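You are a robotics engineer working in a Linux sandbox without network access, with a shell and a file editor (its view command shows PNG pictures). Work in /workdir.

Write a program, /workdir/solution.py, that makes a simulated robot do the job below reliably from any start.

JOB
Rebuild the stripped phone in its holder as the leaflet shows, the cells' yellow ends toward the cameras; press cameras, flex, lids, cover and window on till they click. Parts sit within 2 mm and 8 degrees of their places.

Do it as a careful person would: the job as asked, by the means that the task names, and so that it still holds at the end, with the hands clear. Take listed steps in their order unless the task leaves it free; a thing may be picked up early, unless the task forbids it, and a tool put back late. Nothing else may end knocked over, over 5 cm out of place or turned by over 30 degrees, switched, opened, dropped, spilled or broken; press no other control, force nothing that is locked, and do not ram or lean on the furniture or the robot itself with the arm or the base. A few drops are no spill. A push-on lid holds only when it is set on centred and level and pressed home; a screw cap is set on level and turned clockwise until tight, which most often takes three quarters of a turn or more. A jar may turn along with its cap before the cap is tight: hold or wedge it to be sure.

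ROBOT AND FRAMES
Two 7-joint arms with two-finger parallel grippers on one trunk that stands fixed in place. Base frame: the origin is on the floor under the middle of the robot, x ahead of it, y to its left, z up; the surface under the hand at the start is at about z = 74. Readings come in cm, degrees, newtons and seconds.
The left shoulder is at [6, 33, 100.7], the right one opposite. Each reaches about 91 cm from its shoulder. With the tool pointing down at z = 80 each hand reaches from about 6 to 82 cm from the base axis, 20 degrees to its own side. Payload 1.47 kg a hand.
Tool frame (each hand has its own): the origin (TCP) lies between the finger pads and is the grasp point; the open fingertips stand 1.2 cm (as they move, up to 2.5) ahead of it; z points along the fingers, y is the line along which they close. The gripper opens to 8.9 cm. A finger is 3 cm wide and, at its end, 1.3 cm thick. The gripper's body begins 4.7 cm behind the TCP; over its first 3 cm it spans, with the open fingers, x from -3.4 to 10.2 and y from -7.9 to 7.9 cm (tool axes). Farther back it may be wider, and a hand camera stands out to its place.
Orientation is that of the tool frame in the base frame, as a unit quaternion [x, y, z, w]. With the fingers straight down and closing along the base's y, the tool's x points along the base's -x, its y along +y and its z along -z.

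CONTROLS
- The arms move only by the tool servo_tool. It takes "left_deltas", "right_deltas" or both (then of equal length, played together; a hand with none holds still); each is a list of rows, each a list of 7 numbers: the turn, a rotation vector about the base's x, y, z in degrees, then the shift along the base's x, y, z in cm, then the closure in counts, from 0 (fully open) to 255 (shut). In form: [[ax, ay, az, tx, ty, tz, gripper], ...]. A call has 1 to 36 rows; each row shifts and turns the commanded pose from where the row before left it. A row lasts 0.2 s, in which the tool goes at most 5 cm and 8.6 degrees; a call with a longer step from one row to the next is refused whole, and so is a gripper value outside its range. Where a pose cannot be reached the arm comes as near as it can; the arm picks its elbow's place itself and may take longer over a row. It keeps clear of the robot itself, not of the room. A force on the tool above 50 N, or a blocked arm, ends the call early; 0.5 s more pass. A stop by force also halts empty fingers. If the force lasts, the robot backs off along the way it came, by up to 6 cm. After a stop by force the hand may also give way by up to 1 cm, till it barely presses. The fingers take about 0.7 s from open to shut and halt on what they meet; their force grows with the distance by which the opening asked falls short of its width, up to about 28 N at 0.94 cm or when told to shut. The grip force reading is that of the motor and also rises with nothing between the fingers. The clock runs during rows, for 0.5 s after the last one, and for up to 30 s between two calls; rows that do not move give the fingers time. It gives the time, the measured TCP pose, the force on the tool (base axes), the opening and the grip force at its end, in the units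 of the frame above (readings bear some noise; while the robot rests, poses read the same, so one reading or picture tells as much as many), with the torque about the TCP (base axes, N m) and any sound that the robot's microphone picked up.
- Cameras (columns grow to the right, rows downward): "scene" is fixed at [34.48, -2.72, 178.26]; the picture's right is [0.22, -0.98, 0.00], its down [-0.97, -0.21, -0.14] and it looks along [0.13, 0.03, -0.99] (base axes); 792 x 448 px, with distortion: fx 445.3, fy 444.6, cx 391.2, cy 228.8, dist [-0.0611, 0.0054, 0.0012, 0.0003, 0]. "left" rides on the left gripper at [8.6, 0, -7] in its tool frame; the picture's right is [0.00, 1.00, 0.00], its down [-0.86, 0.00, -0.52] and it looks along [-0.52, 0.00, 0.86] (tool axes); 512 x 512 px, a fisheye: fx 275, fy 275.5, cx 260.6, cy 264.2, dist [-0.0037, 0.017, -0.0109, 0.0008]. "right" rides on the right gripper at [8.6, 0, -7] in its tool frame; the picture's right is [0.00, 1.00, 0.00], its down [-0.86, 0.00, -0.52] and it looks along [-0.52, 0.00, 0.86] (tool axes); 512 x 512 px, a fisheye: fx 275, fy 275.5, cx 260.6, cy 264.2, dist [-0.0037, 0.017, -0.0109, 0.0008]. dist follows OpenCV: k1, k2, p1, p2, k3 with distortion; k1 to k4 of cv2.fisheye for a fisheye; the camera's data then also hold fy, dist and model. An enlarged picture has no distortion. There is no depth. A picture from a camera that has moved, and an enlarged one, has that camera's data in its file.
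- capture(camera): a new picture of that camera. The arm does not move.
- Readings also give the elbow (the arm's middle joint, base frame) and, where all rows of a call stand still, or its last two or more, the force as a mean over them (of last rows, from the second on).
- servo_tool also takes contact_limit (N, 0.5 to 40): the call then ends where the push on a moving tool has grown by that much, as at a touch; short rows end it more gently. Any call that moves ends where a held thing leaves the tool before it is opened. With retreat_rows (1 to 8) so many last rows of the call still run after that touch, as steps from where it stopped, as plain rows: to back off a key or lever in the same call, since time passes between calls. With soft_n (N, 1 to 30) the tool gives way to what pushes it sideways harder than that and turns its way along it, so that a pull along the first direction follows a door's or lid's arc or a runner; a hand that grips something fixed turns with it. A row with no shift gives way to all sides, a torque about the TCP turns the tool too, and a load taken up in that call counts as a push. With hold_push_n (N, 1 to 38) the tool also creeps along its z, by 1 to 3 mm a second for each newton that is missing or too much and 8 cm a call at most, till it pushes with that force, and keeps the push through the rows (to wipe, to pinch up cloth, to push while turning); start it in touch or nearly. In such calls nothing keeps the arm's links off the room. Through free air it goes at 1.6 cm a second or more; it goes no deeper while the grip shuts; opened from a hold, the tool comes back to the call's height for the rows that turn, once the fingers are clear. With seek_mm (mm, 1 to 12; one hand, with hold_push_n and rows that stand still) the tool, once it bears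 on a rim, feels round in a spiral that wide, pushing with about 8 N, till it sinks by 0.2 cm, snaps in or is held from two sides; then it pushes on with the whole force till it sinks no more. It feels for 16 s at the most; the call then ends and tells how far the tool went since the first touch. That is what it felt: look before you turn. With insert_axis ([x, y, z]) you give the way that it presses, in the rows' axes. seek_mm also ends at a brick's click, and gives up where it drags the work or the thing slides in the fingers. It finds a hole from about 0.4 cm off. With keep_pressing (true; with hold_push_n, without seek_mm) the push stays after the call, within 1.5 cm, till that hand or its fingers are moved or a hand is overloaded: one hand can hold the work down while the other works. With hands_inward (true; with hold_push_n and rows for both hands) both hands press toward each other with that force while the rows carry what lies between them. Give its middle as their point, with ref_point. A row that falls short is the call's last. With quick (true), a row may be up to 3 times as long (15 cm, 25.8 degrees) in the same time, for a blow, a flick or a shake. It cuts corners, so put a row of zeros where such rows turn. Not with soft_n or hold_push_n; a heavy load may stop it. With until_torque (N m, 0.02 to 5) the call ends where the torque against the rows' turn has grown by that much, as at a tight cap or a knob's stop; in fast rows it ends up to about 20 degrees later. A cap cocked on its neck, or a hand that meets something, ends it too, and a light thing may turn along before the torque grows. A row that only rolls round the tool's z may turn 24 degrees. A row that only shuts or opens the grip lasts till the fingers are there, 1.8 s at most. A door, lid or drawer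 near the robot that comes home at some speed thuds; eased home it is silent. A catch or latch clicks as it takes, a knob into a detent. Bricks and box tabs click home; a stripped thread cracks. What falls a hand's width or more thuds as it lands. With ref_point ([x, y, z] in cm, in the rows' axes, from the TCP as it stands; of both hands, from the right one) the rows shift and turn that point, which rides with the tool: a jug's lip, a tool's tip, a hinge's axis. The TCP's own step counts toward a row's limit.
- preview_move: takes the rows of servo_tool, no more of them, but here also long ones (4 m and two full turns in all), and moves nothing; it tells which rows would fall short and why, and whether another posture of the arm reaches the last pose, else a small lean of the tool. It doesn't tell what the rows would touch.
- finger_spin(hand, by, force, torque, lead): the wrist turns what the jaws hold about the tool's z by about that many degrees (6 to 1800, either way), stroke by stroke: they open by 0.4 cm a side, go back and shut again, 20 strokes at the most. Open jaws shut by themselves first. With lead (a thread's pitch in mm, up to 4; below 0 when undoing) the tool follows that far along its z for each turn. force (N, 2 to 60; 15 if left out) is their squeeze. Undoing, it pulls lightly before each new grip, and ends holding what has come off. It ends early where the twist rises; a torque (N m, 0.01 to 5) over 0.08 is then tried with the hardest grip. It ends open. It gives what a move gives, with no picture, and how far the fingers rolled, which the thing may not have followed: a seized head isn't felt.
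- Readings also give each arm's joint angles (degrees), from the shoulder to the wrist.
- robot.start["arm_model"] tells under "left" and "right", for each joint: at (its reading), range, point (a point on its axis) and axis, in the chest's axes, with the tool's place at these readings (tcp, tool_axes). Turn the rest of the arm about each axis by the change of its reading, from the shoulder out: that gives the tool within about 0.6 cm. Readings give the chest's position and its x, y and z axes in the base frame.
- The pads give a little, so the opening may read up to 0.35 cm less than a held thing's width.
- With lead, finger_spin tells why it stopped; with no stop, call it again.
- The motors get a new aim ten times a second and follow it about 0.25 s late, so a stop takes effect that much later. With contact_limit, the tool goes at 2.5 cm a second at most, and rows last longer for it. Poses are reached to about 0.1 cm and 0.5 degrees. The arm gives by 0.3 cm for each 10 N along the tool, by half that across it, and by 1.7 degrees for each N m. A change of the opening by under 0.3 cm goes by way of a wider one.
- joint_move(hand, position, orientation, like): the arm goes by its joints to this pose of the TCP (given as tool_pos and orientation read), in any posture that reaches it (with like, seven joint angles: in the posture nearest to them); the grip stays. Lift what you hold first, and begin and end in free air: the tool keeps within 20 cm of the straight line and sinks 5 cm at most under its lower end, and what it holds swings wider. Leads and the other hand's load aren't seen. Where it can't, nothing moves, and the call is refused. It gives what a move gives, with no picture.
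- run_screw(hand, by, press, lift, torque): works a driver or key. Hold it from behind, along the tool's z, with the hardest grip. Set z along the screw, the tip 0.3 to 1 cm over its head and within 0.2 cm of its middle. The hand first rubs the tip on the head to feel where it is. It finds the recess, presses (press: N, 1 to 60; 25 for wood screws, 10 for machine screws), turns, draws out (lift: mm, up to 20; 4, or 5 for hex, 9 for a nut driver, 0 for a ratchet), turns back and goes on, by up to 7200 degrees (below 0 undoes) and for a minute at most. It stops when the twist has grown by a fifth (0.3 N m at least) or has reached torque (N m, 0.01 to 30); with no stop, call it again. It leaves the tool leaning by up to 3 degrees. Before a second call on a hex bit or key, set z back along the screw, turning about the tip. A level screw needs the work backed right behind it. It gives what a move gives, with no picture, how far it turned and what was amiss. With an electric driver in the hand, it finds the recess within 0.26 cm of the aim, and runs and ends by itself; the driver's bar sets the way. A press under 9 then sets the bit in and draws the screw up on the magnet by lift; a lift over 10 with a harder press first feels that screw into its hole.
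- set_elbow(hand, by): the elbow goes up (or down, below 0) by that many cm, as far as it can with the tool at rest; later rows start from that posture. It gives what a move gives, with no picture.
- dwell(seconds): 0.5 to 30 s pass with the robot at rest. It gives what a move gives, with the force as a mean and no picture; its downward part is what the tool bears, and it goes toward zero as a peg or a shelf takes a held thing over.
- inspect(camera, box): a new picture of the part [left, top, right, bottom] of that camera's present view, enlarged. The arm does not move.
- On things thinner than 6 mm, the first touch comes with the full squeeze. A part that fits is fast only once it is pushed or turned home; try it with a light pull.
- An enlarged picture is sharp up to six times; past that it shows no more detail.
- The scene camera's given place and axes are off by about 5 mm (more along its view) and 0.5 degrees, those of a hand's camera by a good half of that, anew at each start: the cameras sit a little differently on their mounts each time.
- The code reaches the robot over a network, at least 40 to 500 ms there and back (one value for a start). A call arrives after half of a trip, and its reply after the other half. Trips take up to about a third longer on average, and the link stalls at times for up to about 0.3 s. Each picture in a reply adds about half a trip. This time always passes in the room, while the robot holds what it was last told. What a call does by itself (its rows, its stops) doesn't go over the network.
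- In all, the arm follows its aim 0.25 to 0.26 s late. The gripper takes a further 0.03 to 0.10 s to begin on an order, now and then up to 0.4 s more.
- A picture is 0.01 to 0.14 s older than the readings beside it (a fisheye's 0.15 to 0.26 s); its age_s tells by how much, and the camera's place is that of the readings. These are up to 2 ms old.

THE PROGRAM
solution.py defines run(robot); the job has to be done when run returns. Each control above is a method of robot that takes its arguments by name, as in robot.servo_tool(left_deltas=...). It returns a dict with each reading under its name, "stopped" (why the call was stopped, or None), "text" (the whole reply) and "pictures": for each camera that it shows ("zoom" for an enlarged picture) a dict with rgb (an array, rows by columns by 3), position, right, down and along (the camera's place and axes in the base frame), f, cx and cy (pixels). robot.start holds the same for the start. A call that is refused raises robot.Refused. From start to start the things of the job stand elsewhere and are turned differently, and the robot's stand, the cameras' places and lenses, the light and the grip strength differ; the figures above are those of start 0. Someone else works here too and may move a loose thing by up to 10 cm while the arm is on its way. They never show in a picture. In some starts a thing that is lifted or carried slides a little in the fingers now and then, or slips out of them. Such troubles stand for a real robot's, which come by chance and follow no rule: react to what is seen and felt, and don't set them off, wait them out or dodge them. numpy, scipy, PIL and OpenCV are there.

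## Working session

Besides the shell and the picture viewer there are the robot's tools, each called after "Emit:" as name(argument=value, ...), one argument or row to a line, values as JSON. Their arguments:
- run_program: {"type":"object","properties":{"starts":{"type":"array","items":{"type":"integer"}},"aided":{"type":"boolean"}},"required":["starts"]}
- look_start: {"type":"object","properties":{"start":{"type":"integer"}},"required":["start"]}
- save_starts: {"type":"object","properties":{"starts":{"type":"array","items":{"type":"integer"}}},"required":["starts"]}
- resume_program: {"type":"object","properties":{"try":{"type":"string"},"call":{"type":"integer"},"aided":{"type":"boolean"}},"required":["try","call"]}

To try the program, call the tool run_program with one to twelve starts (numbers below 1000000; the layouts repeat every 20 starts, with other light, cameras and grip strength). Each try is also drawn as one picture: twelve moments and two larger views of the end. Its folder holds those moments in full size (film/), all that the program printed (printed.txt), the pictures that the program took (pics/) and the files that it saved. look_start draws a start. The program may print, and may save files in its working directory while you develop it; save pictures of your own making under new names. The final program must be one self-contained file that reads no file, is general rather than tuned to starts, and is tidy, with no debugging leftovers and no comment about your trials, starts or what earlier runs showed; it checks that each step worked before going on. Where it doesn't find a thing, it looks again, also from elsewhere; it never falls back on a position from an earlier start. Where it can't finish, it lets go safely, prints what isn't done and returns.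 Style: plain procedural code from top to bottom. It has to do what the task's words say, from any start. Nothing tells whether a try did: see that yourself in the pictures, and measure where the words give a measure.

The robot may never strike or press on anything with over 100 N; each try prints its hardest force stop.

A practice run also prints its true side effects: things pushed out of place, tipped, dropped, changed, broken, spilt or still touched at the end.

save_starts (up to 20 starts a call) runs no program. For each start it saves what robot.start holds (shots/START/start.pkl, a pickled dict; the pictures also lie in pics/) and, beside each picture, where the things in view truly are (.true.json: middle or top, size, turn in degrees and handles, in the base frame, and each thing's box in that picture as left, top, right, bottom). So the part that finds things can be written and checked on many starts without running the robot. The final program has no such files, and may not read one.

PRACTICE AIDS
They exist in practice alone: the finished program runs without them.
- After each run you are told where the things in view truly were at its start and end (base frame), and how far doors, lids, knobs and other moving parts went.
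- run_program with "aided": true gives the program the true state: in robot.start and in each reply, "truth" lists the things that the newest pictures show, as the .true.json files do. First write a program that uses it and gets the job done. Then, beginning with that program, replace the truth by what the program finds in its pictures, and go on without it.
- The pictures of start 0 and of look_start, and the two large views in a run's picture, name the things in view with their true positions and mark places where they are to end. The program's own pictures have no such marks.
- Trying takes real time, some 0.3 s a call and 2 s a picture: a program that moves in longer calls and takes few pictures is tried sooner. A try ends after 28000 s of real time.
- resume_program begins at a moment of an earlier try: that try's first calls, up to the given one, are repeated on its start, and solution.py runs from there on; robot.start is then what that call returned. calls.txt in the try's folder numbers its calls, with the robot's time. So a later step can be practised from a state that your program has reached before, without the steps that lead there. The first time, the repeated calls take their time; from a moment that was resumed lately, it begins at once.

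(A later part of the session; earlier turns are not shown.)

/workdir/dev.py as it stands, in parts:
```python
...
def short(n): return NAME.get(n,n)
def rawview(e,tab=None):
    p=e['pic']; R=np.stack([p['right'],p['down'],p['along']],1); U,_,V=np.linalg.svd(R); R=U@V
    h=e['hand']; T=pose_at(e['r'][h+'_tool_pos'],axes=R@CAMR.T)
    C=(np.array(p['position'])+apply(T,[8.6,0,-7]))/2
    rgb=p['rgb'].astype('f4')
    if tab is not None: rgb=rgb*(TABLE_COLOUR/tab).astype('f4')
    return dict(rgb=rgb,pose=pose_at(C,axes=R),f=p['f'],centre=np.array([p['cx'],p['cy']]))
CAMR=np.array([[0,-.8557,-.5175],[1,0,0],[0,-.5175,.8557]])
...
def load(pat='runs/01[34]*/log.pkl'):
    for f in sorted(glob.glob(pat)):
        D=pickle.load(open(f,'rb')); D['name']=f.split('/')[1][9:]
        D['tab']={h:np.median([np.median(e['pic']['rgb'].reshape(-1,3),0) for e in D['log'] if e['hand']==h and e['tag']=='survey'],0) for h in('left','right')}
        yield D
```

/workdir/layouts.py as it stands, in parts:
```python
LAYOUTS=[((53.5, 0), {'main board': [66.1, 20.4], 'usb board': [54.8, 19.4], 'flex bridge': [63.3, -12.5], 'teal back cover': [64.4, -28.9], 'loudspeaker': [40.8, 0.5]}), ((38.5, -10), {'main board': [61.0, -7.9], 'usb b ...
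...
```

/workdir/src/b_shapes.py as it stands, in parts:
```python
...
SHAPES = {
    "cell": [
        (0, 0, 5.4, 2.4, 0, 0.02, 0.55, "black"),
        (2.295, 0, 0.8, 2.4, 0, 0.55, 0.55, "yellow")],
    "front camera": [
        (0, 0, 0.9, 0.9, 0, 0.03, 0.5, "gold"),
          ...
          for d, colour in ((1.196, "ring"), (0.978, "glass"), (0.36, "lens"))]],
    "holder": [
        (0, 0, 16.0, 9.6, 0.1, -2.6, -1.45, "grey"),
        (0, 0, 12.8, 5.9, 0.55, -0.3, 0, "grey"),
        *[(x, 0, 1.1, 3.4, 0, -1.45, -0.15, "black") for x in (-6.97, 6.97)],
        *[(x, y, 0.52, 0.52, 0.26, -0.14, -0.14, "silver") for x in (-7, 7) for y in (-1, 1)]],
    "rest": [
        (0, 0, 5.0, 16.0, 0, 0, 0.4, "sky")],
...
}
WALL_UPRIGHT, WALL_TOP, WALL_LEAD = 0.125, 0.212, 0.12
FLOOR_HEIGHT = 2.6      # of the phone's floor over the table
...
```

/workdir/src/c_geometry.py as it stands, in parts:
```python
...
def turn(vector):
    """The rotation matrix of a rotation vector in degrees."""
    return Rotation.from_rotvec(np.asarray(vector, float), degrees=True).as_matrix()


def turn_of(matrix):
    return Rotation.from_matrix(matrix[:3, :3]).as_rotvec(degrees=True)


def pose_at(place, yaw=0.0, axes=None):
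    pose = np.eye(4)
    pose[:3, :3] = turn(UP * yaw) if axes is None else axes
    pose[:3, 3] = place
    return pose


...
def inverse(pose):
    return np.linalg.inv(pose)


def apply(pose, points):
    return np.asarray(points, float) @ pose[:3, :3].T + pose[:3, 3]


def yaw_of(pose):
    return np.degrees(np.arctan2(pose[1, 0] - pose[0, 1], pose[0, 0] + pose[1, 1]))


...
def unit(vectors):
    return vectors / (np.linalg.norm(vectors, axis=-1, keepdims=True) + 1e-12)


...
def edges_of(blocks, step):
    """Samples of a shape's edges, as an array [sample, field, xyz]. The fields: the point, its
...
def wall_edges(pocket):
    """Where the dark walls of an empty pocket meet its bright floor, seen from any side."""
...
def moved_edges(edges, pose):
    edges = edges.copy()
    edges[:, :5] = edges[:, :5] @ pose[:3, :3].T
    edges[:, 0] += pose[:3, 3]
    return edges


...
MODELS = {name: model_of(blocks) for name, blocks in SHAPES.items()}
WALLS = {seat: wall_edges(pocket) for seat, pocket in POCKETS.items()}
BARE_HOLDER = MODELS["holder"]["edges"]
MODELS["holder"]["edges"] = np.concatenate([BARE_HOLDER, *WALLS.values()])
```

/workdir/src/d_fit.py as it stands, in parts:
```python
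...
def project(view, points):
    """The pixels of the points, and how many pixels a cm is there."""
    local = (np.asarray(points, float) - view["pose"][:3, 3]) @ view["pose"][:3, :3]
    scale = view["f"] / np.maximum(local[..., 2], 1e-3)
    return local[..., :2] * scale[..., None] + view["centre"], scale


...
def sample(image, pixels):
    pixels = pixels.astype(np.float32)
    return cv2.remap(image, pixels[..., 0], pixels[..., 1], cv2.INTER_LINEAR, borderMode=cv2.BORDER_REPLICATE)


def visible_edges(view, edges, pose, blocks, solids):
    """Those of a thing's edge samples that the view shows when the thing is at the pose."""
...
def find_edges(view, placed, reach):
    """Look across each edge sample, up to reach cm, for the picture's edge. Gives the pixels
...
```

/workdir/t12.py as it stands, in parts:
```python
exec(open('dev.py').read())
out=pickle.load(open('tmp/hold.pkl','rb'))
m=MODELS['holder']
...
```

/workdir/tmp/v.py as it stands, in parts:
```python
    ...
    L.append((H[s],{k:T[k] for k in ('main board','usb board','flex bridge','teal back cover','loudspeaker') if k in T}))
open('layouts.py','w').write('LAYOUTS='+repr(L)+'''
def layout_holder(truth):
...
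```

View /workdir/tmp/m.png

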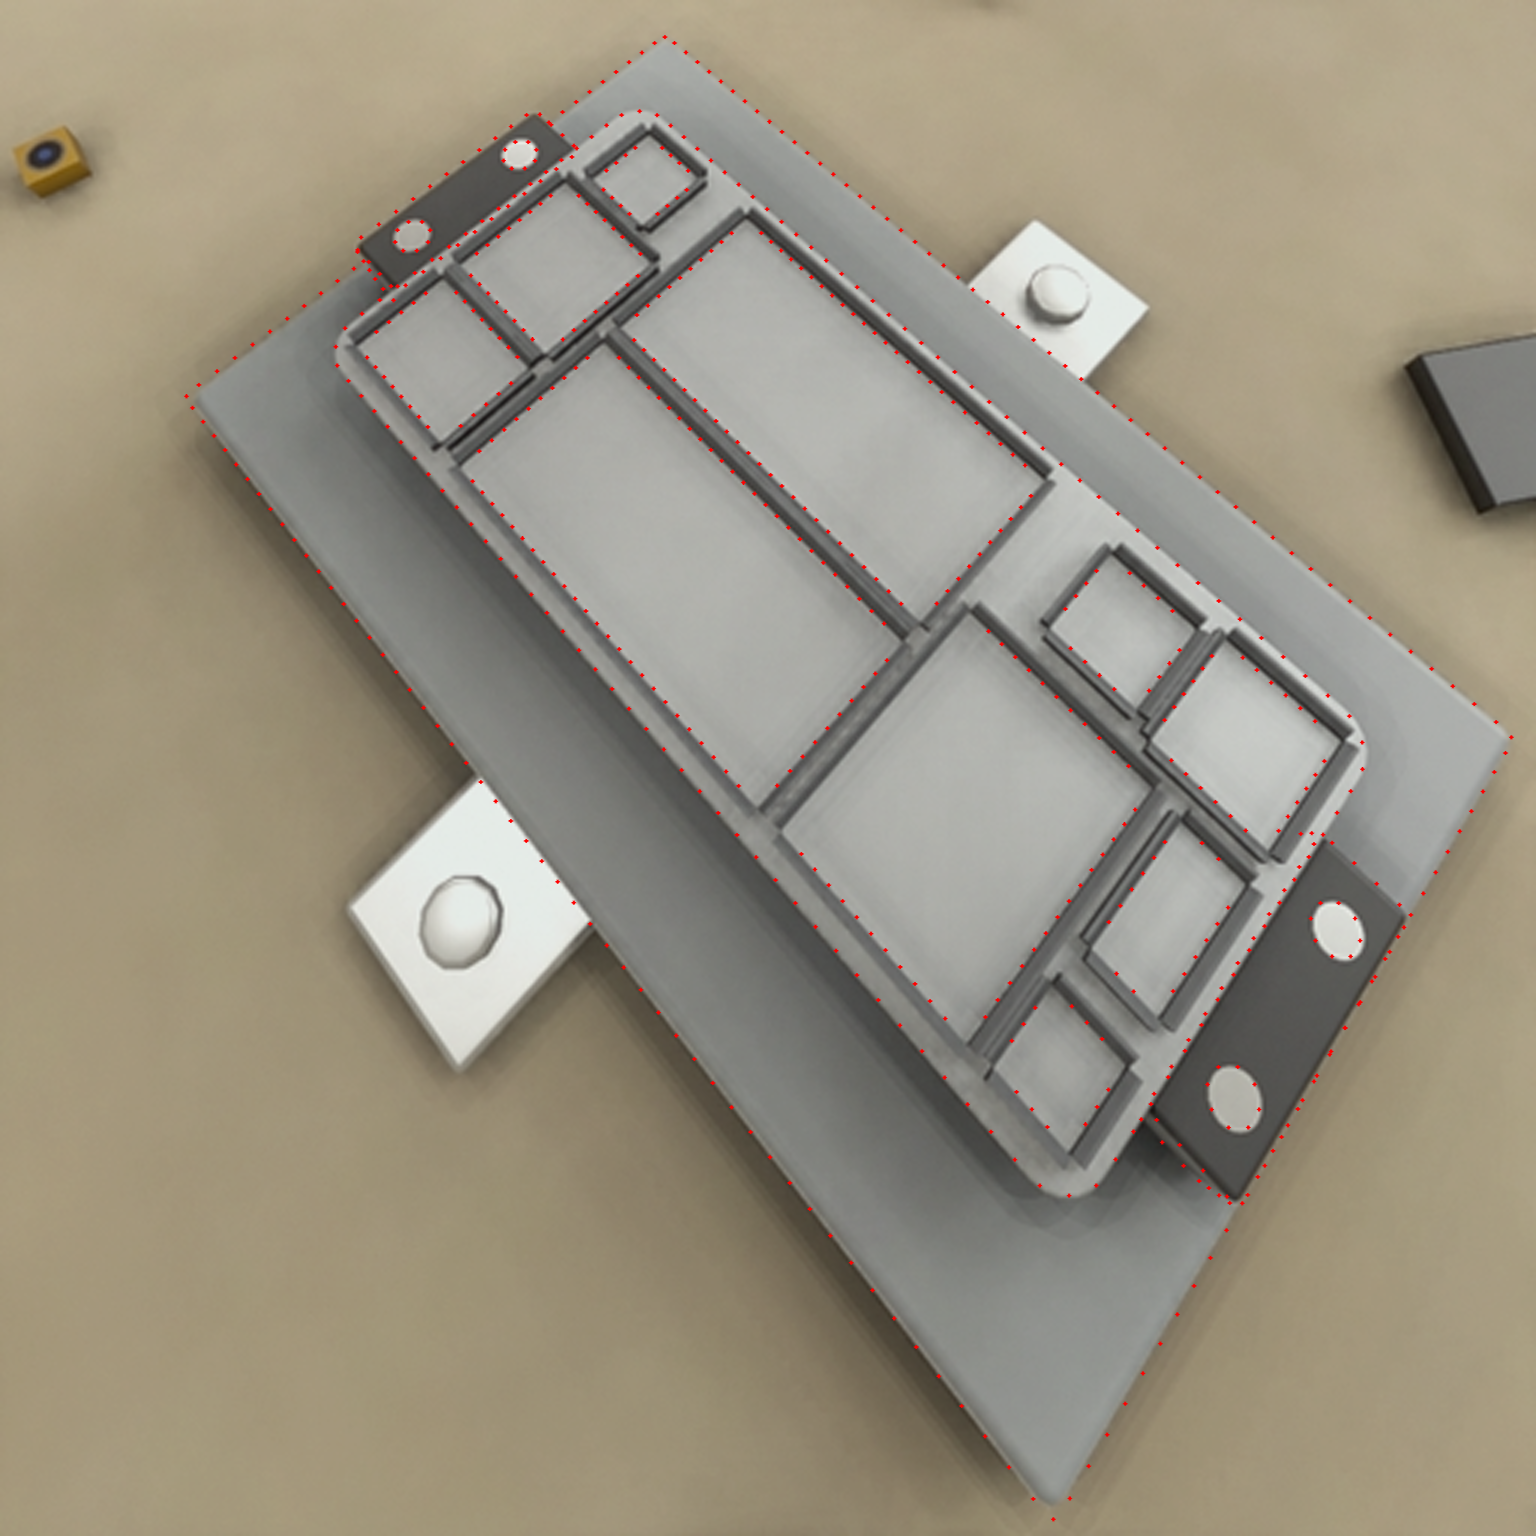

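```bash
cd /workdir && export OMP_NUM_THREADS=1 && cat > gba.py <<'E'
def gba(make,par,views,poses,reaches,doubt,pstiff=None,groups=None):
    """make(par)->(edges,blocks). generic bundle adjustment of par"""
    keys=list(par)
    for reach in reaches:
        ed,bl=make(par); D=[]
        for k in keys:
            e2,_=make({**par,k:par[k]+1e-5}); assert len(e2)==len(ed),k
            D.append((e2[:,0]-ed[:,0])/1e-5)
        D=np.array(D); idx=np.arange(len(ed)); tagged=ed.copy(); n=len(keys)
        tagged=np.concatenate([ed,np.repeat(idx[:,None,None],3,2)],1)
        H=np.zeros((n,n)); g=np.zeros(n); M=[];I=[];S=[];W=[]
        for i,v in enumerate(views):
            prior=v.get('prior')
            p,sh=fit(v,ed,bl,poses[i],doubt,[reach],prior=prior); poses[i]=p; S.append(sh)
            s=visible_edges(v,tagged,p,bl,()); o=s[:,6,0].astype(int); s=s[:,:6]
            found,across,st=find_edges(v,moved_edges(s,p),reach)
            P=apply(p,s[:,0]); u,sc=project(v,P); miss=((found-u)*across).sum(1)/sc
            pull=np.c_[across,-((u-v['centre'])*across).sum(1)/v['f']]@v['pose'][:3,:3].T
            Jp=np.c_[pull,np.radians(np.cross(P-p[:3,3],pull))]; pl=pull@p[:3,:3]
            J=np.einsum('kmi,mi->mk',D[:,o],pl)
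            w=st**2/(st**2+9)/(1+(miss/(reach/3))**2)/.01**2*20/len(s)
            stiff=1/np.square(doubt); off=np.zeros(6) if prior is None else np.r_[prior[:3,3]-p[:3,3],turn_of(prior@inverse(p))]
            A=Jp.T*w@Jp+np.diag(stiff); Bm=Jp.T*w@J
            H+=J.T*w@J-Bm.T@np.linalg.solve(A,Bm); g+=J.T@(w*miss)-Bm.T@np.linalg.solve(A,Jp.T@(w*miss)+stiff*off)
            M+=list(miss); I+=list(o); W+=list(st)
        d=np.linalg.solve(H+np.eye(n)*10,g); par={k:par[k]+x for k,x in zip(keys,d)}
    sd=np.sqrt(np.diag(np.linalg.inv(H+np.eye(n)*10)))
    print({k:(round(float(x),3),round(float(s),3)) for (k,x),s in zip(par.items(),sd)},'share',np.median(S).round(2))
    return par,ed,np.array(M),np.array(I),np.array(W)
def big(v,items,k=2,g=.8):
    im=np.clip((np.clip(v['rgb'],0,255)/255)**g*255,0,255).astype('u1')[...,::-1]
    im=cv2.resize(im,None,fx=k,fy=k,interpolation=cv2.INTER_CUBIC)
    for edges,blocks,pose,col,*so in items:
        sh=visible_edges(v,edges,pose,blocks,so[0] if so else ())
        for u in (project(v,apply(pose,sh[:,0]))[0]+.5)*k-.5: cv2.circle(im,(int(u[0]*16),int(u[1]*16)),int(12+5*k),col,-1,cv2.LINE_AA,4)
    return im[::-1,::-1].copy()
E
echo "exec(open('/workdir/gba.py').read())" >> dev.py
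cat > t13.py <<'E'
exec(open('dev.py').read())
out=[o for o in pickle.load(open('tmp/hold.pkl','rb')) if o['share']>.75][::2]
views=[rawview(o['e'],o['tab']) for o in out]; poses=[o['pose'] for o in out]
def make(p):
    global WALL_UPRIGHT,WALL_TOP,WALL_LEAD
    WALL_UPRIGHT,WALL_TOP,WALL_LEAD=p['wu'],p['wt'],p['wl']
    bl=[(0,0,p['PL'],p['PW'],.1,-2.6,p['PT'],'grey'),(0,0,p['FL'],p['FW'],p['FR'],p['FF'],p['FT'],'grey'),
      *[(s*p['cx'],0,p['cl'],p['cw'],0,-1.45,p['ct'],'black') for s in(-1,1)],
      *[(s*p['sx'],t*p['sy'],p['sd'],p['sd'],p['sd']/2,p['sz'],p['sz'],'silver') for s in(-1,1) for t in(-1,1)]]
    return np.concatenate([edges_of(bl,.3),*[wall_edges(k) for k in POCKETS.values()]]),bl
par=dict(PL=15.9,PW=9.55,PT=-1.45,FL=12.8,FW=5.9,FR=.55,FF=-.3,FT=0,cx=6.97,cl=1.1,cw=3.4,ct=-.15,sx=7,sy=1,sd=.52,sz=-.14,wu=.125,wt=.212,wl=.12)
par,ed,M,I,W=gba(make,par,views,poses,[.1,.08,.06,.05,.04,.04,.03,.03],[1,1,1,1,1,1])
z=np.round(ed[:,0,2],2)
for zz in np.unique(z):
    k=z[I]==zz
    if k.sum()>30: print(zz,k.sum(),np.percentile(M[k],[10,50,90]).round(3),np.median(W[k]).round(1))
E
time python3 t13.py
```

```text
{'PL': (15.996, 0.011), 'PW': (9.593, 0.007), 'PT': (-1.555, 0.011), 'FL': (12.789, 0.006), 'FW': (5.891, 0.003), 'FR': (0.531, 0.011), 'FF': (-0.3, 0.316), 'FT': (-0.003, 0.006), 'cx': (6.971, 0.004), 'cl': (1.047, 0.004), 'cw': (3.37, 0.006), 'ct': (-0.204, 0.01), 'sx': (7.002, 0.005), 'sy': (1.001, 0.002), 'sd': (0.527, 0.003), 'sz': (-0.123, 0.01), 'wu': (0.137, 0.005), 'wt': (0.212, 0.316), 'wl': (0.12, 0.316)} share 0.93
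-1.55 7156 [-0.025 -0.     0.011] 28.5
-1.45 172 [-0.059 -0.001  0.04 ] 12.4
-1.3 87 [-0.071 -0.037 -0.004] 24.4
-1.0 91 [-0.043 -0.025 -0.008] 33.0
-0.7 132 [-0.028 -0.011  0.068] 34.7
-0.4 163 [-0.078 -0.013  0.012] 38.8
-0.2 2520 [-0.056  0.001  0.029] 47.5
-0.12 1440 [-0.005  0.     0.005] 78.2
-0.0 13537 [-0.005  0.     0.006] 49.7
0.14 5886 [-0.005  0.     0.005] 49.2
real	0m17.798s
user	0m11.265s
sys	0m5.838s
```

```bash
cd /workdir && export OMP_NUM_THREADS=1 && python3 - <<'E'
import re
s=open('src/b_shapes.py').read()
a=s.index('    "holder": ['); b=s.index('    "rest"')
s=s[:a]+'''    "holder": [
        (0, 0, 16.0, 9.6, 0.1, -2.6, -1.55, "grey"),
        *[(x, 0, 1.05, 3.37, 0, -1.55, -0.2, "black") for x in (-6.97, 6.97)],
        (0, 0, 12.79, 5.89, 0.53, -0.15, 0, "grey"),
        *[(x, y, 0.526, 0.526, 0.263, -0.125, -0.12, "silver") for x in (-7, 7) for y in (-1, 1)]],
'''+s[b:]
s=s.replace("= 0.125, 0.212, 0.12","= 0.137, 0.212, 0.12")
open('src/b_shapes.py','w').write(s)
s=open('src/c_geometry.py').read()
s=s.replace('''BARE_HOLDER = MODELS["holder"]["edges"]
MODELS["holder"]["edges"] = np.concatenate([BARE_HOLDER, *WALLS.values()])''','''FLOOR_EDGES = edges_of(SHAPES["holder"][3:], 0.15)
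MODELS["holder"]["edges"] = np.concatenate([MODELS["holder"]["edges"], *WALLS.values()])''')
open('src/c_geometry.py','w').write(s)
E
cat > t14.py <<'E'
exec(open('dev.py').read())
m=MODELS['holder']; ED=np.concatenate([FLOOR_EDGES,*WALLS.values()])
hold=pickle.load(open('tmp/hold.pkl','rb')); res=[]
NOM=pose_at([8.6,0,-7],axes=CAMR)
for D in load():
    Ht=pose_at(np.r_[D['H'][:2],76.6])
    for h in ('right','left'):
        Ms=[];sh=[]
        for o in hold:
            if o['D']!=D['name'] or o['e']['hand']!=h: continue
            v=rawview(o['e'],o['tab'])
            q,s=fit(v,m['edges'],m['blocks'],o['pose'],[1,1,1,1,1,3],[.4,.25,.15,.08])
            q,s=fit(v,ED,m['blocks'],q,[1,1,1,1,1,3],[.08,.05,.04,.03]); sh.append(s)
            if s<.8: continue
            cam=Ht@inverse(q)@v['pose']; tool=v['pose']@inverse(NOM); M=inverse(tool)@cam
            Ms.append(np.r_[M[:3,3]-NOM[:3,3],turn_of(M@inverse(NOM))])
        Ms=np.array(Ms); print(D['name'],h,np.round(sh,2),Ms.mean(0).round(2),Ms.std(0,ddof=1).round(2))
        e=[e for e in D['log'] if e['tag']=='fingers' and e['hand']==h][0]
        res.append(dict(e=e,tab=D['tab'][h],m=Ms.mean(0)))
pickle.dump(res,open('tmp/fing.pkl','wb'))
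E
time python3 t14.py 2>&1 | grep -v -i warn
```

```text
20 right [0.99 0.98 0.98] [ 0.27  0.16  0.13  0.16  0.05 -0.08] [0.09 0.07 0.02 0.11 0.05 0.09]
20 left [0.98 0.99 0.98] [-0.08 -0.29 -0.19 -0.24 -0.23 -0.17] [0.1  0.09 0.03 0.14 0.02 0.07]
21 right [0.98 0.97 0.97] [-0.17  0.26  0.16 -0.07  0.01 -0.11] [0.06 0.07 0.02 0.14 0.08 0.06]
21 left [0.98 0.99 0.98] [-0.04  0.39  0.09 -0.17  0.16  0.07] [0.11 0.07 0.01 0.09 0.15 0.02]
23 right [0.98 0.98 0.96] [ 0.06 -0.16 -0.29  0.28 -0.03  0.01] [0.07 0.08 0.04 0.11 0.1  0.04]
23 left [0.97 0.97 0.95] [ 0.1  -0.2   0.18  0.1  -0.05 -0.34] [0.08 0.09 0.08 0.05 0.11 0.03]
26 right [0.99 0.99 0.98] [-0.01 -0.12  0.05  0.18 -0.23  0.04] [0.11 0.04 0.05 0.15 0.04 0.06]
26 left [0.98 0.99 0.98] [-0.33  0.06  0.57  0.05 -0.01 -0.23] [0.06 0.07 0.06 0.08 0.06 0.06]
27 right [0.99 0.98 0.98] [-0.44  0.02  0.72 -0.08  0.01  0.47] [0.07 0.03 0.02 0.17 0.04 0.03]
27 left [0.98 0.98 0.98] [ 0.23 -0.07  0.25 -0.37 -0.25 -0.13] [0.04 0.1  0.04 0.15 0.04 0.04]
29 right [0.97 0.96 0.95] [ 0.19  0.   -0.11 -0.06 -0.16  0.21] [0.03 0.03 0.03 0.11 0.1  0.04]
29 left [0.98 0.99 0.98] [ 0.17  0.01  0.17 -0.11  0.    0.23] [0.05 0.14 0.14 0.12 0.19 0.05]
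30 right [0.99 0.98 0.97] [-0.23 -0.08  0.09 -0.02 -0.18 -0.06] [0.06 0.03 0.05 0.08 0.03 0.03]
30 left [0.97 0.98 0.97] [-0.04 -0.02 -0.06 -0.35 -0.17 -0.27] [0.03 0.04 0.01 0.1  0.08 0.07]
31 right [0.99 0.99 0.98] [ 0.17 -0.06 -0.19  0.1   0.02  0.17] [0.12 0.07 0.03 0.15 0.06 0.07]
31 left [0.97 0.97 0.95] [-0.03 -0.38 -0.59  0.22 -0.36  0.17] [0.03 0.09 0.06 0.13 0.17 0.03]
32 right [0.99 0.98 0.97] [ 0.07  0.01 -0.08  0.02 -0.14 -0.21] [0.08 0.02 0.02 0.04 0.08 0.06]
32 left [0.98 0.99 0.98] [-0.19 -0.09 -0.13  0.07  0.04 -0.09] [0.01 0.09 0.02 0.17 0.08 0.01]
33 right [0.99 0.98 0.98] [-0.04 -0.08  0.32  0.05 -0.05 -0.12] [0.07 0.06 0.05 0.18 0.09 0.09]
33 left [0.98 0.99 0.99] [ 0.11 -0.02  0.15 -0.17 -0.1  -0.04] [0.05 0.13 0.05 0.21 0.06 0.17]
34 right [0.99 0.98 0.98] [-0.07  0.48  0.2   0.1   0.06 -0.14] [0.05 0.07 0.02 0.2  0.06 0.05]
34 left [0.97 0.98 0.96] [ 0.14  0.22 -0.02 -0.09  0.32 -0.06] [0.03 0.06 0.02 0.07 0.1  0.11]
35 right [0.99 0.98 0.97] [ 0.1  -0.01 -0.11  0.05 -0.1   0.21] [0.09 0.12 0.04 0.17 0.05 0.14]
35 left [0.97 0.98 0.96] [-0.02 -0.27  0.48 -0.12  0.12  0.09] [0.01 0.07 0.03 0.08 0.06 0.07]
36 right [0.98 0.98 0.97] [-0.04  0.12  0.14  0.28  0.04  0.1 ] [0.1  0.06 0.06 0.18 0.07 0.05]
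36 left [0.98 0.99 0.98] [ 0.16 -0.24 -0.19 -0.09  0.03 -0.27] [0.06 0.12 0.02 0.12 0.02 0.16]
37 right [0.99 0.98 0.98] [-0.09 -0.04  0.05  0.12 -0.27 -0.15] [0.12 0.05 0.06 0.19 0.09 0.09]
37 left [0.98 0.98 0.97] [-0.36 -0.34  0.2   0.05  0.17 -0.22] [0.09 0.04 0.09 0.13 0.06 0.05]
38 right [0.98 0.98 0.98] [ 0.09  0.48  0.08 -0.1   0.34 -0.33] [0.09 0.03 0.02 0.13 0.06 0.03]
38 left [0.98 0.99 0.98] [ 0.19 -0.05 -0.57 -0.12  0.11 -0.11] [0.01 0.05 0.07 0.19 0.1  0.01]
39 right [0.98 0.98 0.97] [ 0.15 -0.02  0.12  0.11 -0.17  0.12] [0.02 0.02 0.04 0.11 0.07 0.1 ]
39 left [0.97 0.98 0.97] [ 0.    0.17 -0.04 -0.09  0.15 -0.17] [0.05 0.11 0.02 0.11 0.06 0.06]
real	0m19.174s
user	0m8.243s
sys	0m9.060s
```

```bash
cd /workdir && export OMP_NUM_THREADS=1 && cat > t15.py <<'E'
exec(open('dev.py').read())
m=MODELS['holder']; ED=np.concatenate([FLOOR_EDGES,*WALLS.values()])
hold=pickle.load(open('tmp/hold.pkl','rb')); res={}
NOM=pose_at([8.6,0,-7],axes=CAMR)
HS={D['name']:D['H'] for D in load()}
for name,E in (('all',ED),('floor',FLOOR_EDGES),('full',m['edges'])):
  res={}
  for n,H in HS.items():
    Ht=pose_at(np.r_[H[:2],76.6])
    for h in ('right','left'):
        Ms=[];ys=[]
        for o in hold:
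            if o['D']!=n or o['e']['hand']!=h: continue
            v=rawview(o['e'],o['tab'])
            q,s=fit(v,m['edges'],m['blocks'],o['pose'],[1,1,1,1,1,3],[.4,.25,.15,.08])
            q,s=fit(v,E,m['blocks'],q,[1,1,1,1,1,3],[.08,.05,.04,.03,.03,.03],prior=q)
            cam=Ht@inverse(q)@v['pose']; tool=v['pose']@inverse(NOM); M=inverse(tool)@cam
            Ms.append(np.r_[M[:3,3]-NOM[:3,3],turn_of(M@inverse(NOM))]); ys.append(round(yaw_of(pose_at(NONE,axes=tool[:3,:3]@np.diag([-1,1,-1])))))
        Ms=np.array(Ms)
        for y,r in zip(ys,Ms-Ms.mean(0)): res.setdefault((h,y),[]).append(r)
  print(name)
  for k in sorted(res): print(k,len(res[k]),np.mean(res[k],0).round(2),np.std(res[k],0).round(2))
E
time python3 t15.py 2>&1 | grep -v -i warn
```

```text
all
('left', -135) 16 [-0.02 -0.02  0.01 -0.03 -0.06  0.  ] [0.05 0.08 0.06 0.07 0.07 0.06]
('left', 45) 16 [ 0.   -0.03 -0.01 -0.07  0.08  0.02] [0.05 0.06 0.03 0.07 0.05 0.06]
('left', 135) 16 [ 0.02  0.05  0.    0.1  -0.01 -0.02] [0.04 0.05 0.05 0.08 0.05 0.06]
('right', -135) 16 [-0.02 -0.01 -0.   -0.14 -0.01 -0.02] [0.06 0.04 0.02 0.05 0.05 0.06]
('right', -45) 16 [-0.01 -0.   -0.01  0.11 -0.01 -0.02] [0.05 0.05 0.03 0.06 0.06 0.04]
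('right', 135) 16 [0.04 0.01 0.01 0.03 0.02 0.04] [0.07 0.05 0.04 0.05 0.06 0.05]
floor
('left', -135) 16 [-0.05  0.02  0.    0.09  0.04  0.02] [0.04 0.08 0.06 0.08 0.07 0.06]
('left', 45) 16 [-0.03 -0.07 -0.03 -0.22  0.19  0.01] [0.05 0.06 0.03 0.06 0.06 0.07]
('left', 135) 16 [ 0.08  0.05  0.02  0.13 -0.24 -0.03] [0.04 0.05 0.05 0.1  0.07 0.06]
('right', -135) 16 [-0.03  0.02 -0.   -0.06  0.01 -0.02] [0.06 0.05 0.02 0.07 0.07 0.06]
('right', -45) 16 [-0.06 -0.02 -0.02  0.05  0.16 -0.  ] [0.05 0.05 0.03 0.08 0.06 0.04]
('right', 135) 16 [ 0.09 -0.    0.03  0.01 -0.17  0.02] [0.07 0.05 0.04 0.06 0.05 0.05]
full
('left', -135) 16 [-0.03 -0.03  0.   -0.06 -0.04 -0.01] [0.05 0.08 0.06 0.07 0.07 0.07]
('left', 45) 16 [ 0.02 -0.04 -0.01 -0.09  0.01  0.03] [0.05 0.06 0.03 0.06 0.04 0.06]
('left', 135) 16 [ 0.01  0.06  0.    0.15  0.03 -0.02] [0.03 0.05 0.05 0.05 0.06 0.06]
('right', -135) 16 [-0.02 -0.02 -0.   -0.19 -0.01 -0.03] [0.06 0.04 0.02 0.04 0.05 0.06]
('right', -45) 16 [-0.01 -0.   -0.01  0.1  -0.01 -0.03] [0.05 0.05 0.03 0.06 0.05 0.04]
('right', 135) 16 [0.04 0.03 0.01 0.08 0.02 0.05] [0.07 0.05 0.04 0.04 0.05 0.05]
real	0m24.066s
user	0m21.229s
sys	0m2.792s
```

```bash
cd /workdir && export OMP_NUM_THREADS=1 && cat > t16.py <<'E'
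exec(open('dev.py').read())
res=pickle.load(open('tmp/fing.pkl','rb'))
NOM=pose_at([8.6,0,-7],axes=CAMR)
views=[];poses=[]
for r in res:
    v=rawview(r['e'],r['tab']); v['pose']=pose_at(NOM[:3,3]+r['m'][:3],axes=turn(r['m'][3:])@CAMR); v['prior']=np.eye(4); views.append(v); poses.append(np.eye(4))
X,Y,Z=np.eye(3)
def make(p):
    rows=[]; br=unit(np.ones(3)); face=unit(np.array([8.6,0,-7.]))
    for s in (1,-1):
        for a,b,n,k in (((-1.4,p['y1'],-1.9),(-1.4,p['y1b'],.8),(-1,-1,0),14),((-1.0,4.445,p['z2']),(1.0,4.445,p['z2b']),(0,-1,1),12),
                        ((1.5,4.8,p['z3']),(1.5,5.2,p['z3']),(1,0,1),6),((1.5,p['y4'],-.2),(1.5,p['y4b'],1.0),(1,1,0),10)):
            a,b,n=(np.array(q,float)*(1,s,1) for q in (a,b,n))
            for t in np.linspace(0,1,k): rows.append([a+t*(b-a),unit(b-a),unit(n),face,NONE,br])
    return np.array(rows),[]
par=dict(y1=4.55,y1b=4.55,z2=1.1,z2b=1.1,z3=1.25,y4=5.3,y4b=5.3)
par,ed,M,I,W=gba(make,par,views,poses,[.2,.15,.1,.06,.05,.04,.03,.03],[.04,.04,.04,.08,.08,.08])
print(np.array([np.median(M[I==i]) for i in range(42)]).round(3)); print(np.array([np.percentile(abs(M[I==i]),75) for i in range(42)]).round(3))
P=np.array([np.r_[p[:3,3],turn_of(p)] for p in poses]); print(P.mean(0),P.std(0))
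# fingers alone, from the nominal mount
E=[]
for r,v in zip(res,views):
    v2=dict(v,pose=pose_at(NOM[:3,3],axes=v['pose'][:3,:3]))
    p,sh=fit(v2,ed,[],np.eye(4),[.5,.5,.5,.08,.08,.08],[.8,.5,.3,.15,.08,.04,.03])
    mt=inverse(p)@v2['pose']; E.append(np.r_[mt[:3,3]-v['pose'][:3,3],turn_of(p),sh])
E=np.array(E); print(E.round(2)[np.argsort(E[:,6])[:8]]); print(E.std(0))
cv2.imwrite('tmp/m.png',np.vstack([big(views[i],[(ed,[],poses[i],(0,0,255))],3)[150:800] for i in (0,5)]))
E
time python3 t16.py 2>&1 | grep -v -i warn
```

```text
{'y1': (4.416, 0.003), 'y1b': (4.418, 0.003), 'z2': (1.055, 0.008), 'z2b': (1.061, 0.008), 'z3': (1.036, 0.011), 'y4': (5.206, 0.006), 'y4b': (5.196, 0.006)} share 0.93
[-0.001 -0.    -0.001 -0.001 -0.     0.     0.    -0.    -0.    -0.001  0.     0.     0.    -0.002  0.001 -0.    -0.    -0.    -0.     0.    -0.    -0.001 -0.    -0.001 -0.001 -0.     0.002  0.002  0.002  0.002  0.001
 -0.028 -0.003 -0.001  0.     0.     0.001  0.001  0.001  0.002  0.003 -0.011]
[0.003 0.003 0.002 0.002 0.003 0.004 0.003 0.003 0.004 0.003 0.003 0.004 0.004 0.005 0.002 0.002 0.002 0.002 0.002 0.002 0.002 0.006 0.003 0.003 0.002 0.002 0.004 0.004 0.004 0.003 0.003 0.032 0.007 0.008 0.007 0.006
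 0.006 0.006 0.006 0.008 0.008 0.014]
[ 0.001  0.003 -0.     0.009  0.    -0.009] [0.029 0.03  0.022 0.022 0.003 0.023]
[[ 0.4  -0.28 -0.42  0.01  0.   -0.01  0.38]
 [ 0.38 -0.18 -0.45  0.01  0.01 -0.    0.4 ]
 [ 0.36 -0.38 -0.54 -0.04  0.    0.04  0.43]
 [ 0.42 -0.19 -0.49  0.01  0.   -0.01  0.44]
 [ 0.06  0.01  0.01  0.03  0.   -0.03  0.55]
 [ 0.01 -0.02  0.01  0.02  0.   -0.02  0.58]
 [-0.03  0.02 -0.01 -0.01  0.    0.02  0.6 ]
 [-0.01  0.01  0.04  0.03  0.   -0.03  0.61]]
[0.133 0.092 0.159 0.022 0.003 0.021 0.2  ]
real	0m4.676s
user	0m2.755s
sys	0m1.895s
```

View /workdir/tmp/m.png

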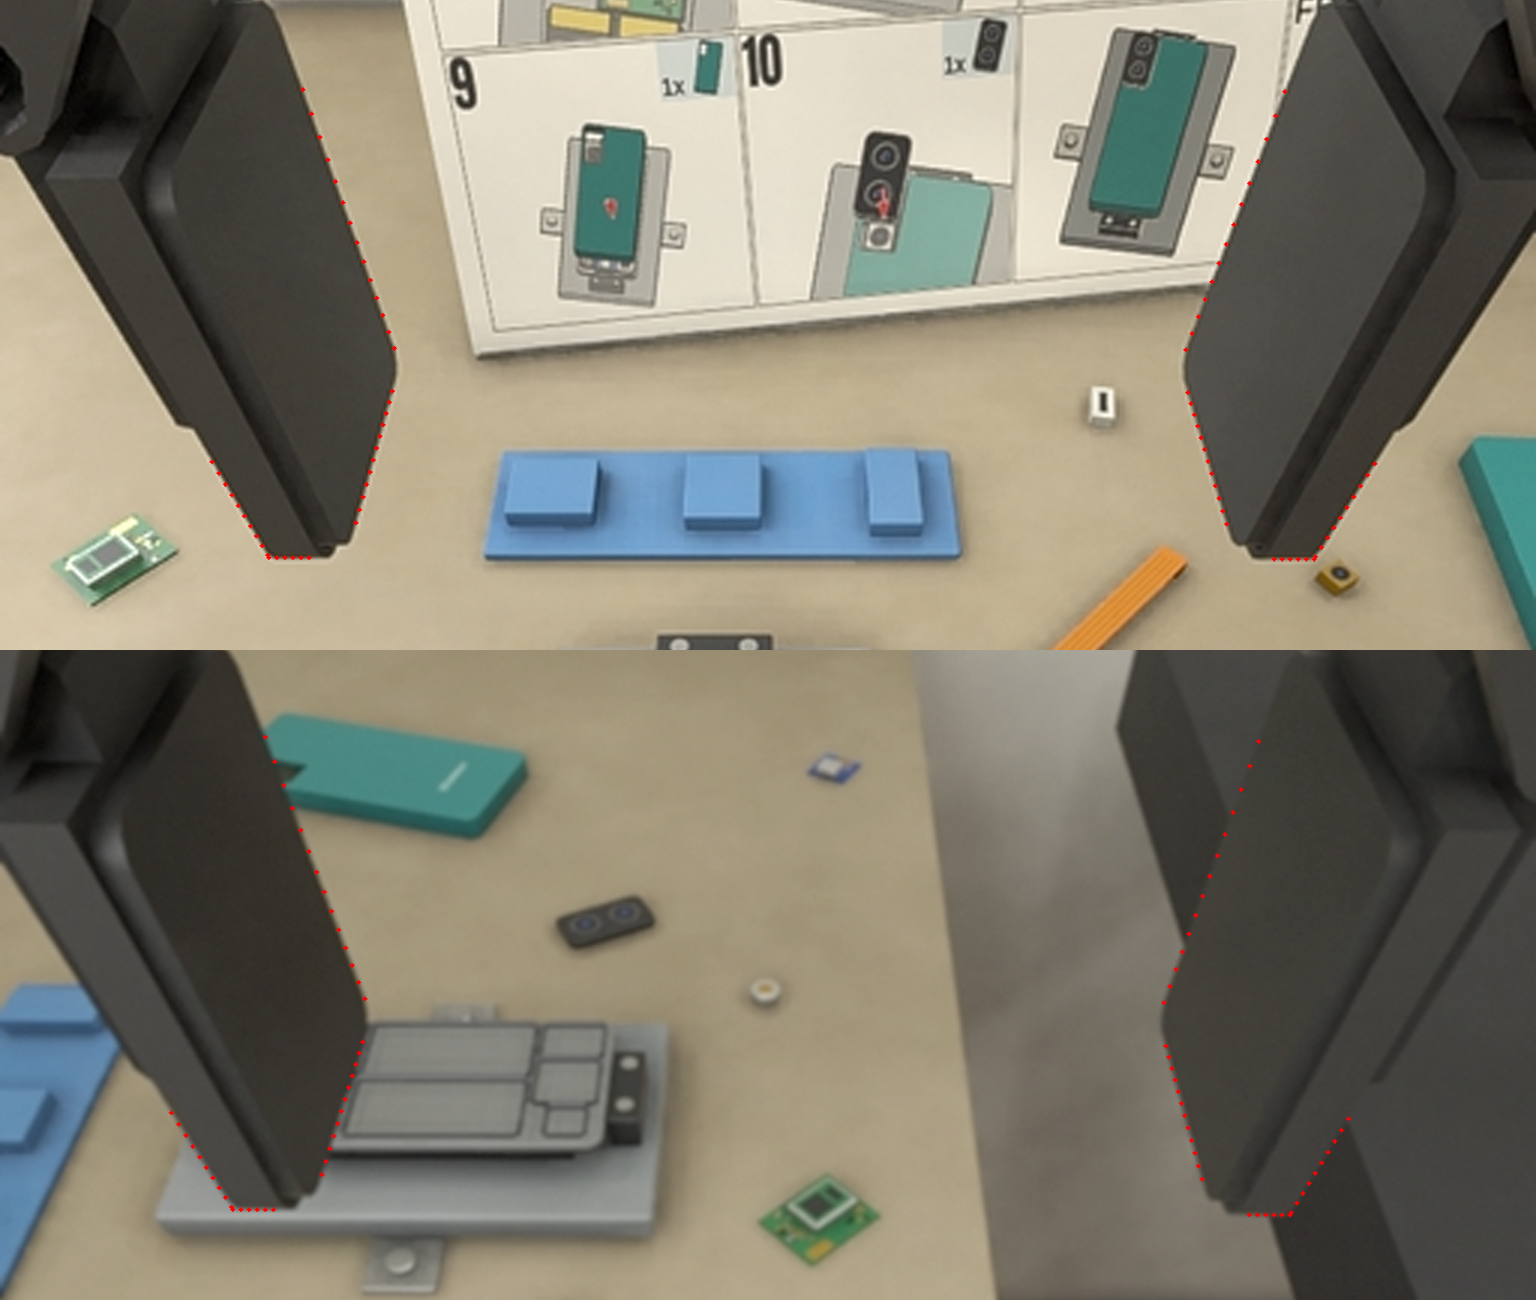

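```bash
cd /workdir && export OMP_NUM_THREADS=1 && df -h . | tail -1; du -sh runs; ls runs/014_start30/pics | head -8; head -5 runs/014_start30/calls.txt; cat > t17.py <<'E'
exec(open('dev.py').read())
for D in load():
    S=D['seen']; H=D['H']
    lf=[t for k,t in S.items() if 'leaflet' in k[0]]; rs=[t for k,t in S.items() if 'rest' in k[0]]
    s=D['name']+' H'+str(H[:2])
    for t in lf:
        c=np.array(t['centre']); s+=' %s %s %s yaw %d tilt %d'%(t['name'][:5],(c-H).round(1),t['size'],t['yaw'],t['tilt'])
        if 'phone' in t['name']:
            R=turn(UP*(t['yaw']+90))
            q=[((np.array(u['centre'])-c)@R)[:2].round(0) for k,u in S.items() if short(k[0]) in SHAPES]
            s+=' near '+str(sorted([tuple(map(int,x)) for x in q if abs(x[1])<30],reverse=True)[:1])
    for t in rs: s+=' rest %s %d'%((np.array(t['centre'])-H).round(1),t['yaw'])
    print(s)
print({k[0] for k in S})
e=D['log'][3]; print({k:v for k,v in e['r'].items()}); print({k:v for k,v in e['pic'].items() if k!='rgb'}); print({k:v for k,v in D['start']['pictures']['left'].items() if k!='rgb'}); print([k for k in D['start']])
L1,L2=29.77,35.12
def ik(rho,z):
    r=rho-7.6; z=z+24.7-100.65; d=np.hypot(r,z); a=np.arccos((L1*L1+d*d-L2*L2)/(2*L1*d)); b=np.arccos((L1*L1+L2*L2-d*d)/(2*L1*L2))
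    return np.array([np.arctan2(r,z)-a,np.pi-b])
for a,b in ((25,70),(25,45),(45,70),(55,71),(30,45),(45,60),(40,60)):
    q=(ik(a,81)+ik(b,81))/2; print(a,b,round(100.65-24.7+L1*np.cos(q[0])+L2*np.cos(q[0]+q[1])-81,2))
E
python3 t17.py
```

```text
/dev/vda        252G  2.8G   79G   4% /
1.1G	runs
000_left.json
000_left.png
000_right.json
000_right.png
000_scene.json
000_scene.png
004_zoom.json
004_zoom.png
1 3.3 s joint_move
2 7.4 s joint_move
3 7.5 s inspect
4 10.0 s joint_move
5 10.1 s inspect
20 H[53.5  0. ] phone [35.2 -9.7 13.3] [42.0, 19.3, 26.5] yaw -82 tilt 0 near [(-16, -2)] rest [15.   0.   0.5] -90
21 H[ 38.5 -10. ] rest [15.   0.   0.5] -90
23 H[48.5 -5. ] rest [15.   0.   0.5] -90
26 H[ 43.5 -10. ] rest [15.   0.   0.5] -90
27 H[ 38.5 -10. ] rest [15.   0.   0.5] -90
29 H[ 48.5 -15. ] rest [15.   0.   0.5] -90
30 H[ 43.5 -10. ] rest [15.   0.   0.5] -90
31 H[38.5 -5. ] rest [15.   0.   0.5] -90
32 H[43.5 -5. ] rest [15.   0.   0.5] -90
33 H[38.5 -5. ] rest [15.   0.   0.5] -90
34 H[38.5  0. ] rest [15.   0.   0.5] -90
35 H[ 43.5 -15. ] rest [15.   0.   0.5] -90
36 H[38.5  0. ] rest [15.   0.   0.5] -90
37 H[48.5 -5. ] rest [15.   0.   0.5] -90
38 H[38.5 -5. ] rest [15.   0.   0.5] -90
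39 H[38.5 -5. ] rest [15.   0.   0.5] -90
{'flex bridge', 'camera window', 'thumb nut', 'vibration motor', 'earpiece', 'battery cell', 'main board', 'teal back cover', 'wide camera', 'loudspeaker', 'speaker lid', 'copper shield lid', 'end guide', 'parts rest', 'zoom camera', 'front camera', 'usb board'}
{'stopped': None, 'text': 't: 19.7\nleft_tool_pos: [37.93, 40.11, 104.99]\nleft_orientation: [1.0, 0.0, 0.001, 0.0]\nleft_wrist_force: [-0.5, 0.6, 0.1]\nleft_torque: [0.0, 0.0, -0.01]\nleft_width: 8.86\nleft_finger_force: 0.1\nleft_joint angles: [-11.9, -29.7, -0.3, 131.0, -0.2, 78.7, -12.2]\nleft_elbow: [-3.74, 31.12, 128.84]\nright_tool_pos: [26.53, -47.64, 93.99]\nright_orientation: [0.706, 0.708, 0.0, -0.001]\nright_wrist_force: [-0.3, -0.4, 0.4]\nright_torque: [0.06, 0.0, 0.01]\nright_width: 8.91\nright_finger_force: 0.1\nright_joint angles: [-35.0, -44.8, -0.5, 158.3, -0.3, 66.7, -125.3]\nright_elbow: [-7.97, -23.17, 125.36]\nchest position: [-0.19, -0.03, 100.74]\nchest axes: [[1.0, 0.0, 0.0001], [0.0, 1.0, 0.0], [-0.0001, 0.0, 1.0]]', 't': 19.7, 'left_tool_pos': [37.93, 40.11, 104.99], 'left_orientation': [1.0, 0.0, 0.001, 0.0], 'left_wrist_force': [-0.5, 0.6, 0.1], 'left_torque': [0.0, 0.0, -0.01], 'left_width': 8.86, 'left_finger_force': 0.1, 'left_joint angles': [-11.9, -29.7, -0.3, 131.0, -0.2, 78.7, -12.2], 'left_elbow': [-3.74, 31.12, 128.84], 'right_tool_pos': [26.53, -47.64, 93.99], 'right_orientation': [0.706, 0.708, 0.0, -0.001], 'right_wrist_force': [-0.3, -0.4, 0.4], 'right_torque': [0.06, 0.0, 0.01], 'right_width': 8.91, 'right_finger_force': 0.1, 'right_joint angles': [-35.0, -44.8, -0.5, 158.3, -0.3, 66.7, -125.3], 'right_elbow': [-7.97, -23.17, 125.36], 'chest position': [-0.19, -0.03, 100.74], 'chest axes': [[1.0, 0.0, 0.0001], [0.0, 1.0, 0.0], [-0.0001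, 0.0, 1.0]]}
{'position': array([ 26.42, -39.  , 100.85]), 'right': array([ 1.   ,  0.002, -0.002]), 'down': array([ 0.003, -0.857,  0.515]), 'along': array([-0.001, -0.515, -0.857]), 'f': 375.9, 'cx': 257.4, 'cy': 567.0, 'age_s': 0.174}
{'position': array([ 28.46,  12.17, 116.08]), 'right': array([-0.001,  1.   ,  0.001]), 'down': array([0.856, 0.   , 0.518]), 'along': array([ 0.518,  0.001, -0.856]), 'f': 275.0, 'cx': 260.6, 'cy': 264.2, 'fy': 275.5, 'dist': array([-0.004,  0.017, -0.011,  0.001]), 'model': 'fisheye', 'age_s': 0.161}
['stopped', 'text', 't', 'left_tool_pos', 'left_orientation', 'left_wrist_force', 'left_torque', 'left_width', 'left_finger_force', 'left_joint angles', 'left_elbow', 'right_tool_pos', 'right_orientation', 'right_wrist_force', 'right_torque', 'right_width', 'right_finger_force', 'right_joint angles', 'right_elbow', 'chest position', 'chest axes', 'truth', 'pictures', 'arm_model']
25 70 6.59
25 45 1.63
45 70 1.27
55 71 0.55
30 45 0.75
45 60 0.42
40 60 0.82
```

```bash
cd /workdir && export OMP_NUM_THREADS=1 && cat > t18.py <<'E'
exec(open('dev.py').read()); exec(open('layouts.py').read())
ims=[]
for s in range(20):
    st=pickle.load(open(f'shots/{s}/start.pkl','rb')); p=st['pictures']['scene']; H=LAYOUTS[s][0]
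    gx,gy=np.meshgrid(np.arange(42,-28,-.25),np.arange(45,-58,-.25),indexing='ij')
    P=np.stack([gx+H[0],gy+H[1],gx*0+74],-1)-p['position']
    c=np.stack([P@p['right'],P@p['down'],P@p['along']],-1); xy=c[...,:2]/c[...,2:]; r2=(xy**2).sum(-1,keepdims=True)
    u=xy*(1+p['dist'][0]*r2+p['dist'][1]*r2*r2)*p['f']+(p['cx'],p['cy'])
    im=sample(p['rgb'],u)[...,::-1].copy()
    for x in (25,-20): cv2.line(im,(0,int((42-x)*4)),(500,int((42-x)*4)),(0,0,255),1)
    for y in (-45,):cv2.line(im,(int((45-y)*4),0),(int((45-y)*4),400),(0,0,255),1)
    cv2.putText(im,str(s),(3,14),0,.5,(0,255,255),2); ims.append(im)
cv2.imwrite('tmp/m.png',np.vstack([np.hstack(ims[i:i+4]) for i in range(0,20,4)]))
E
python3 t18.py
```

```text
(no output)
```

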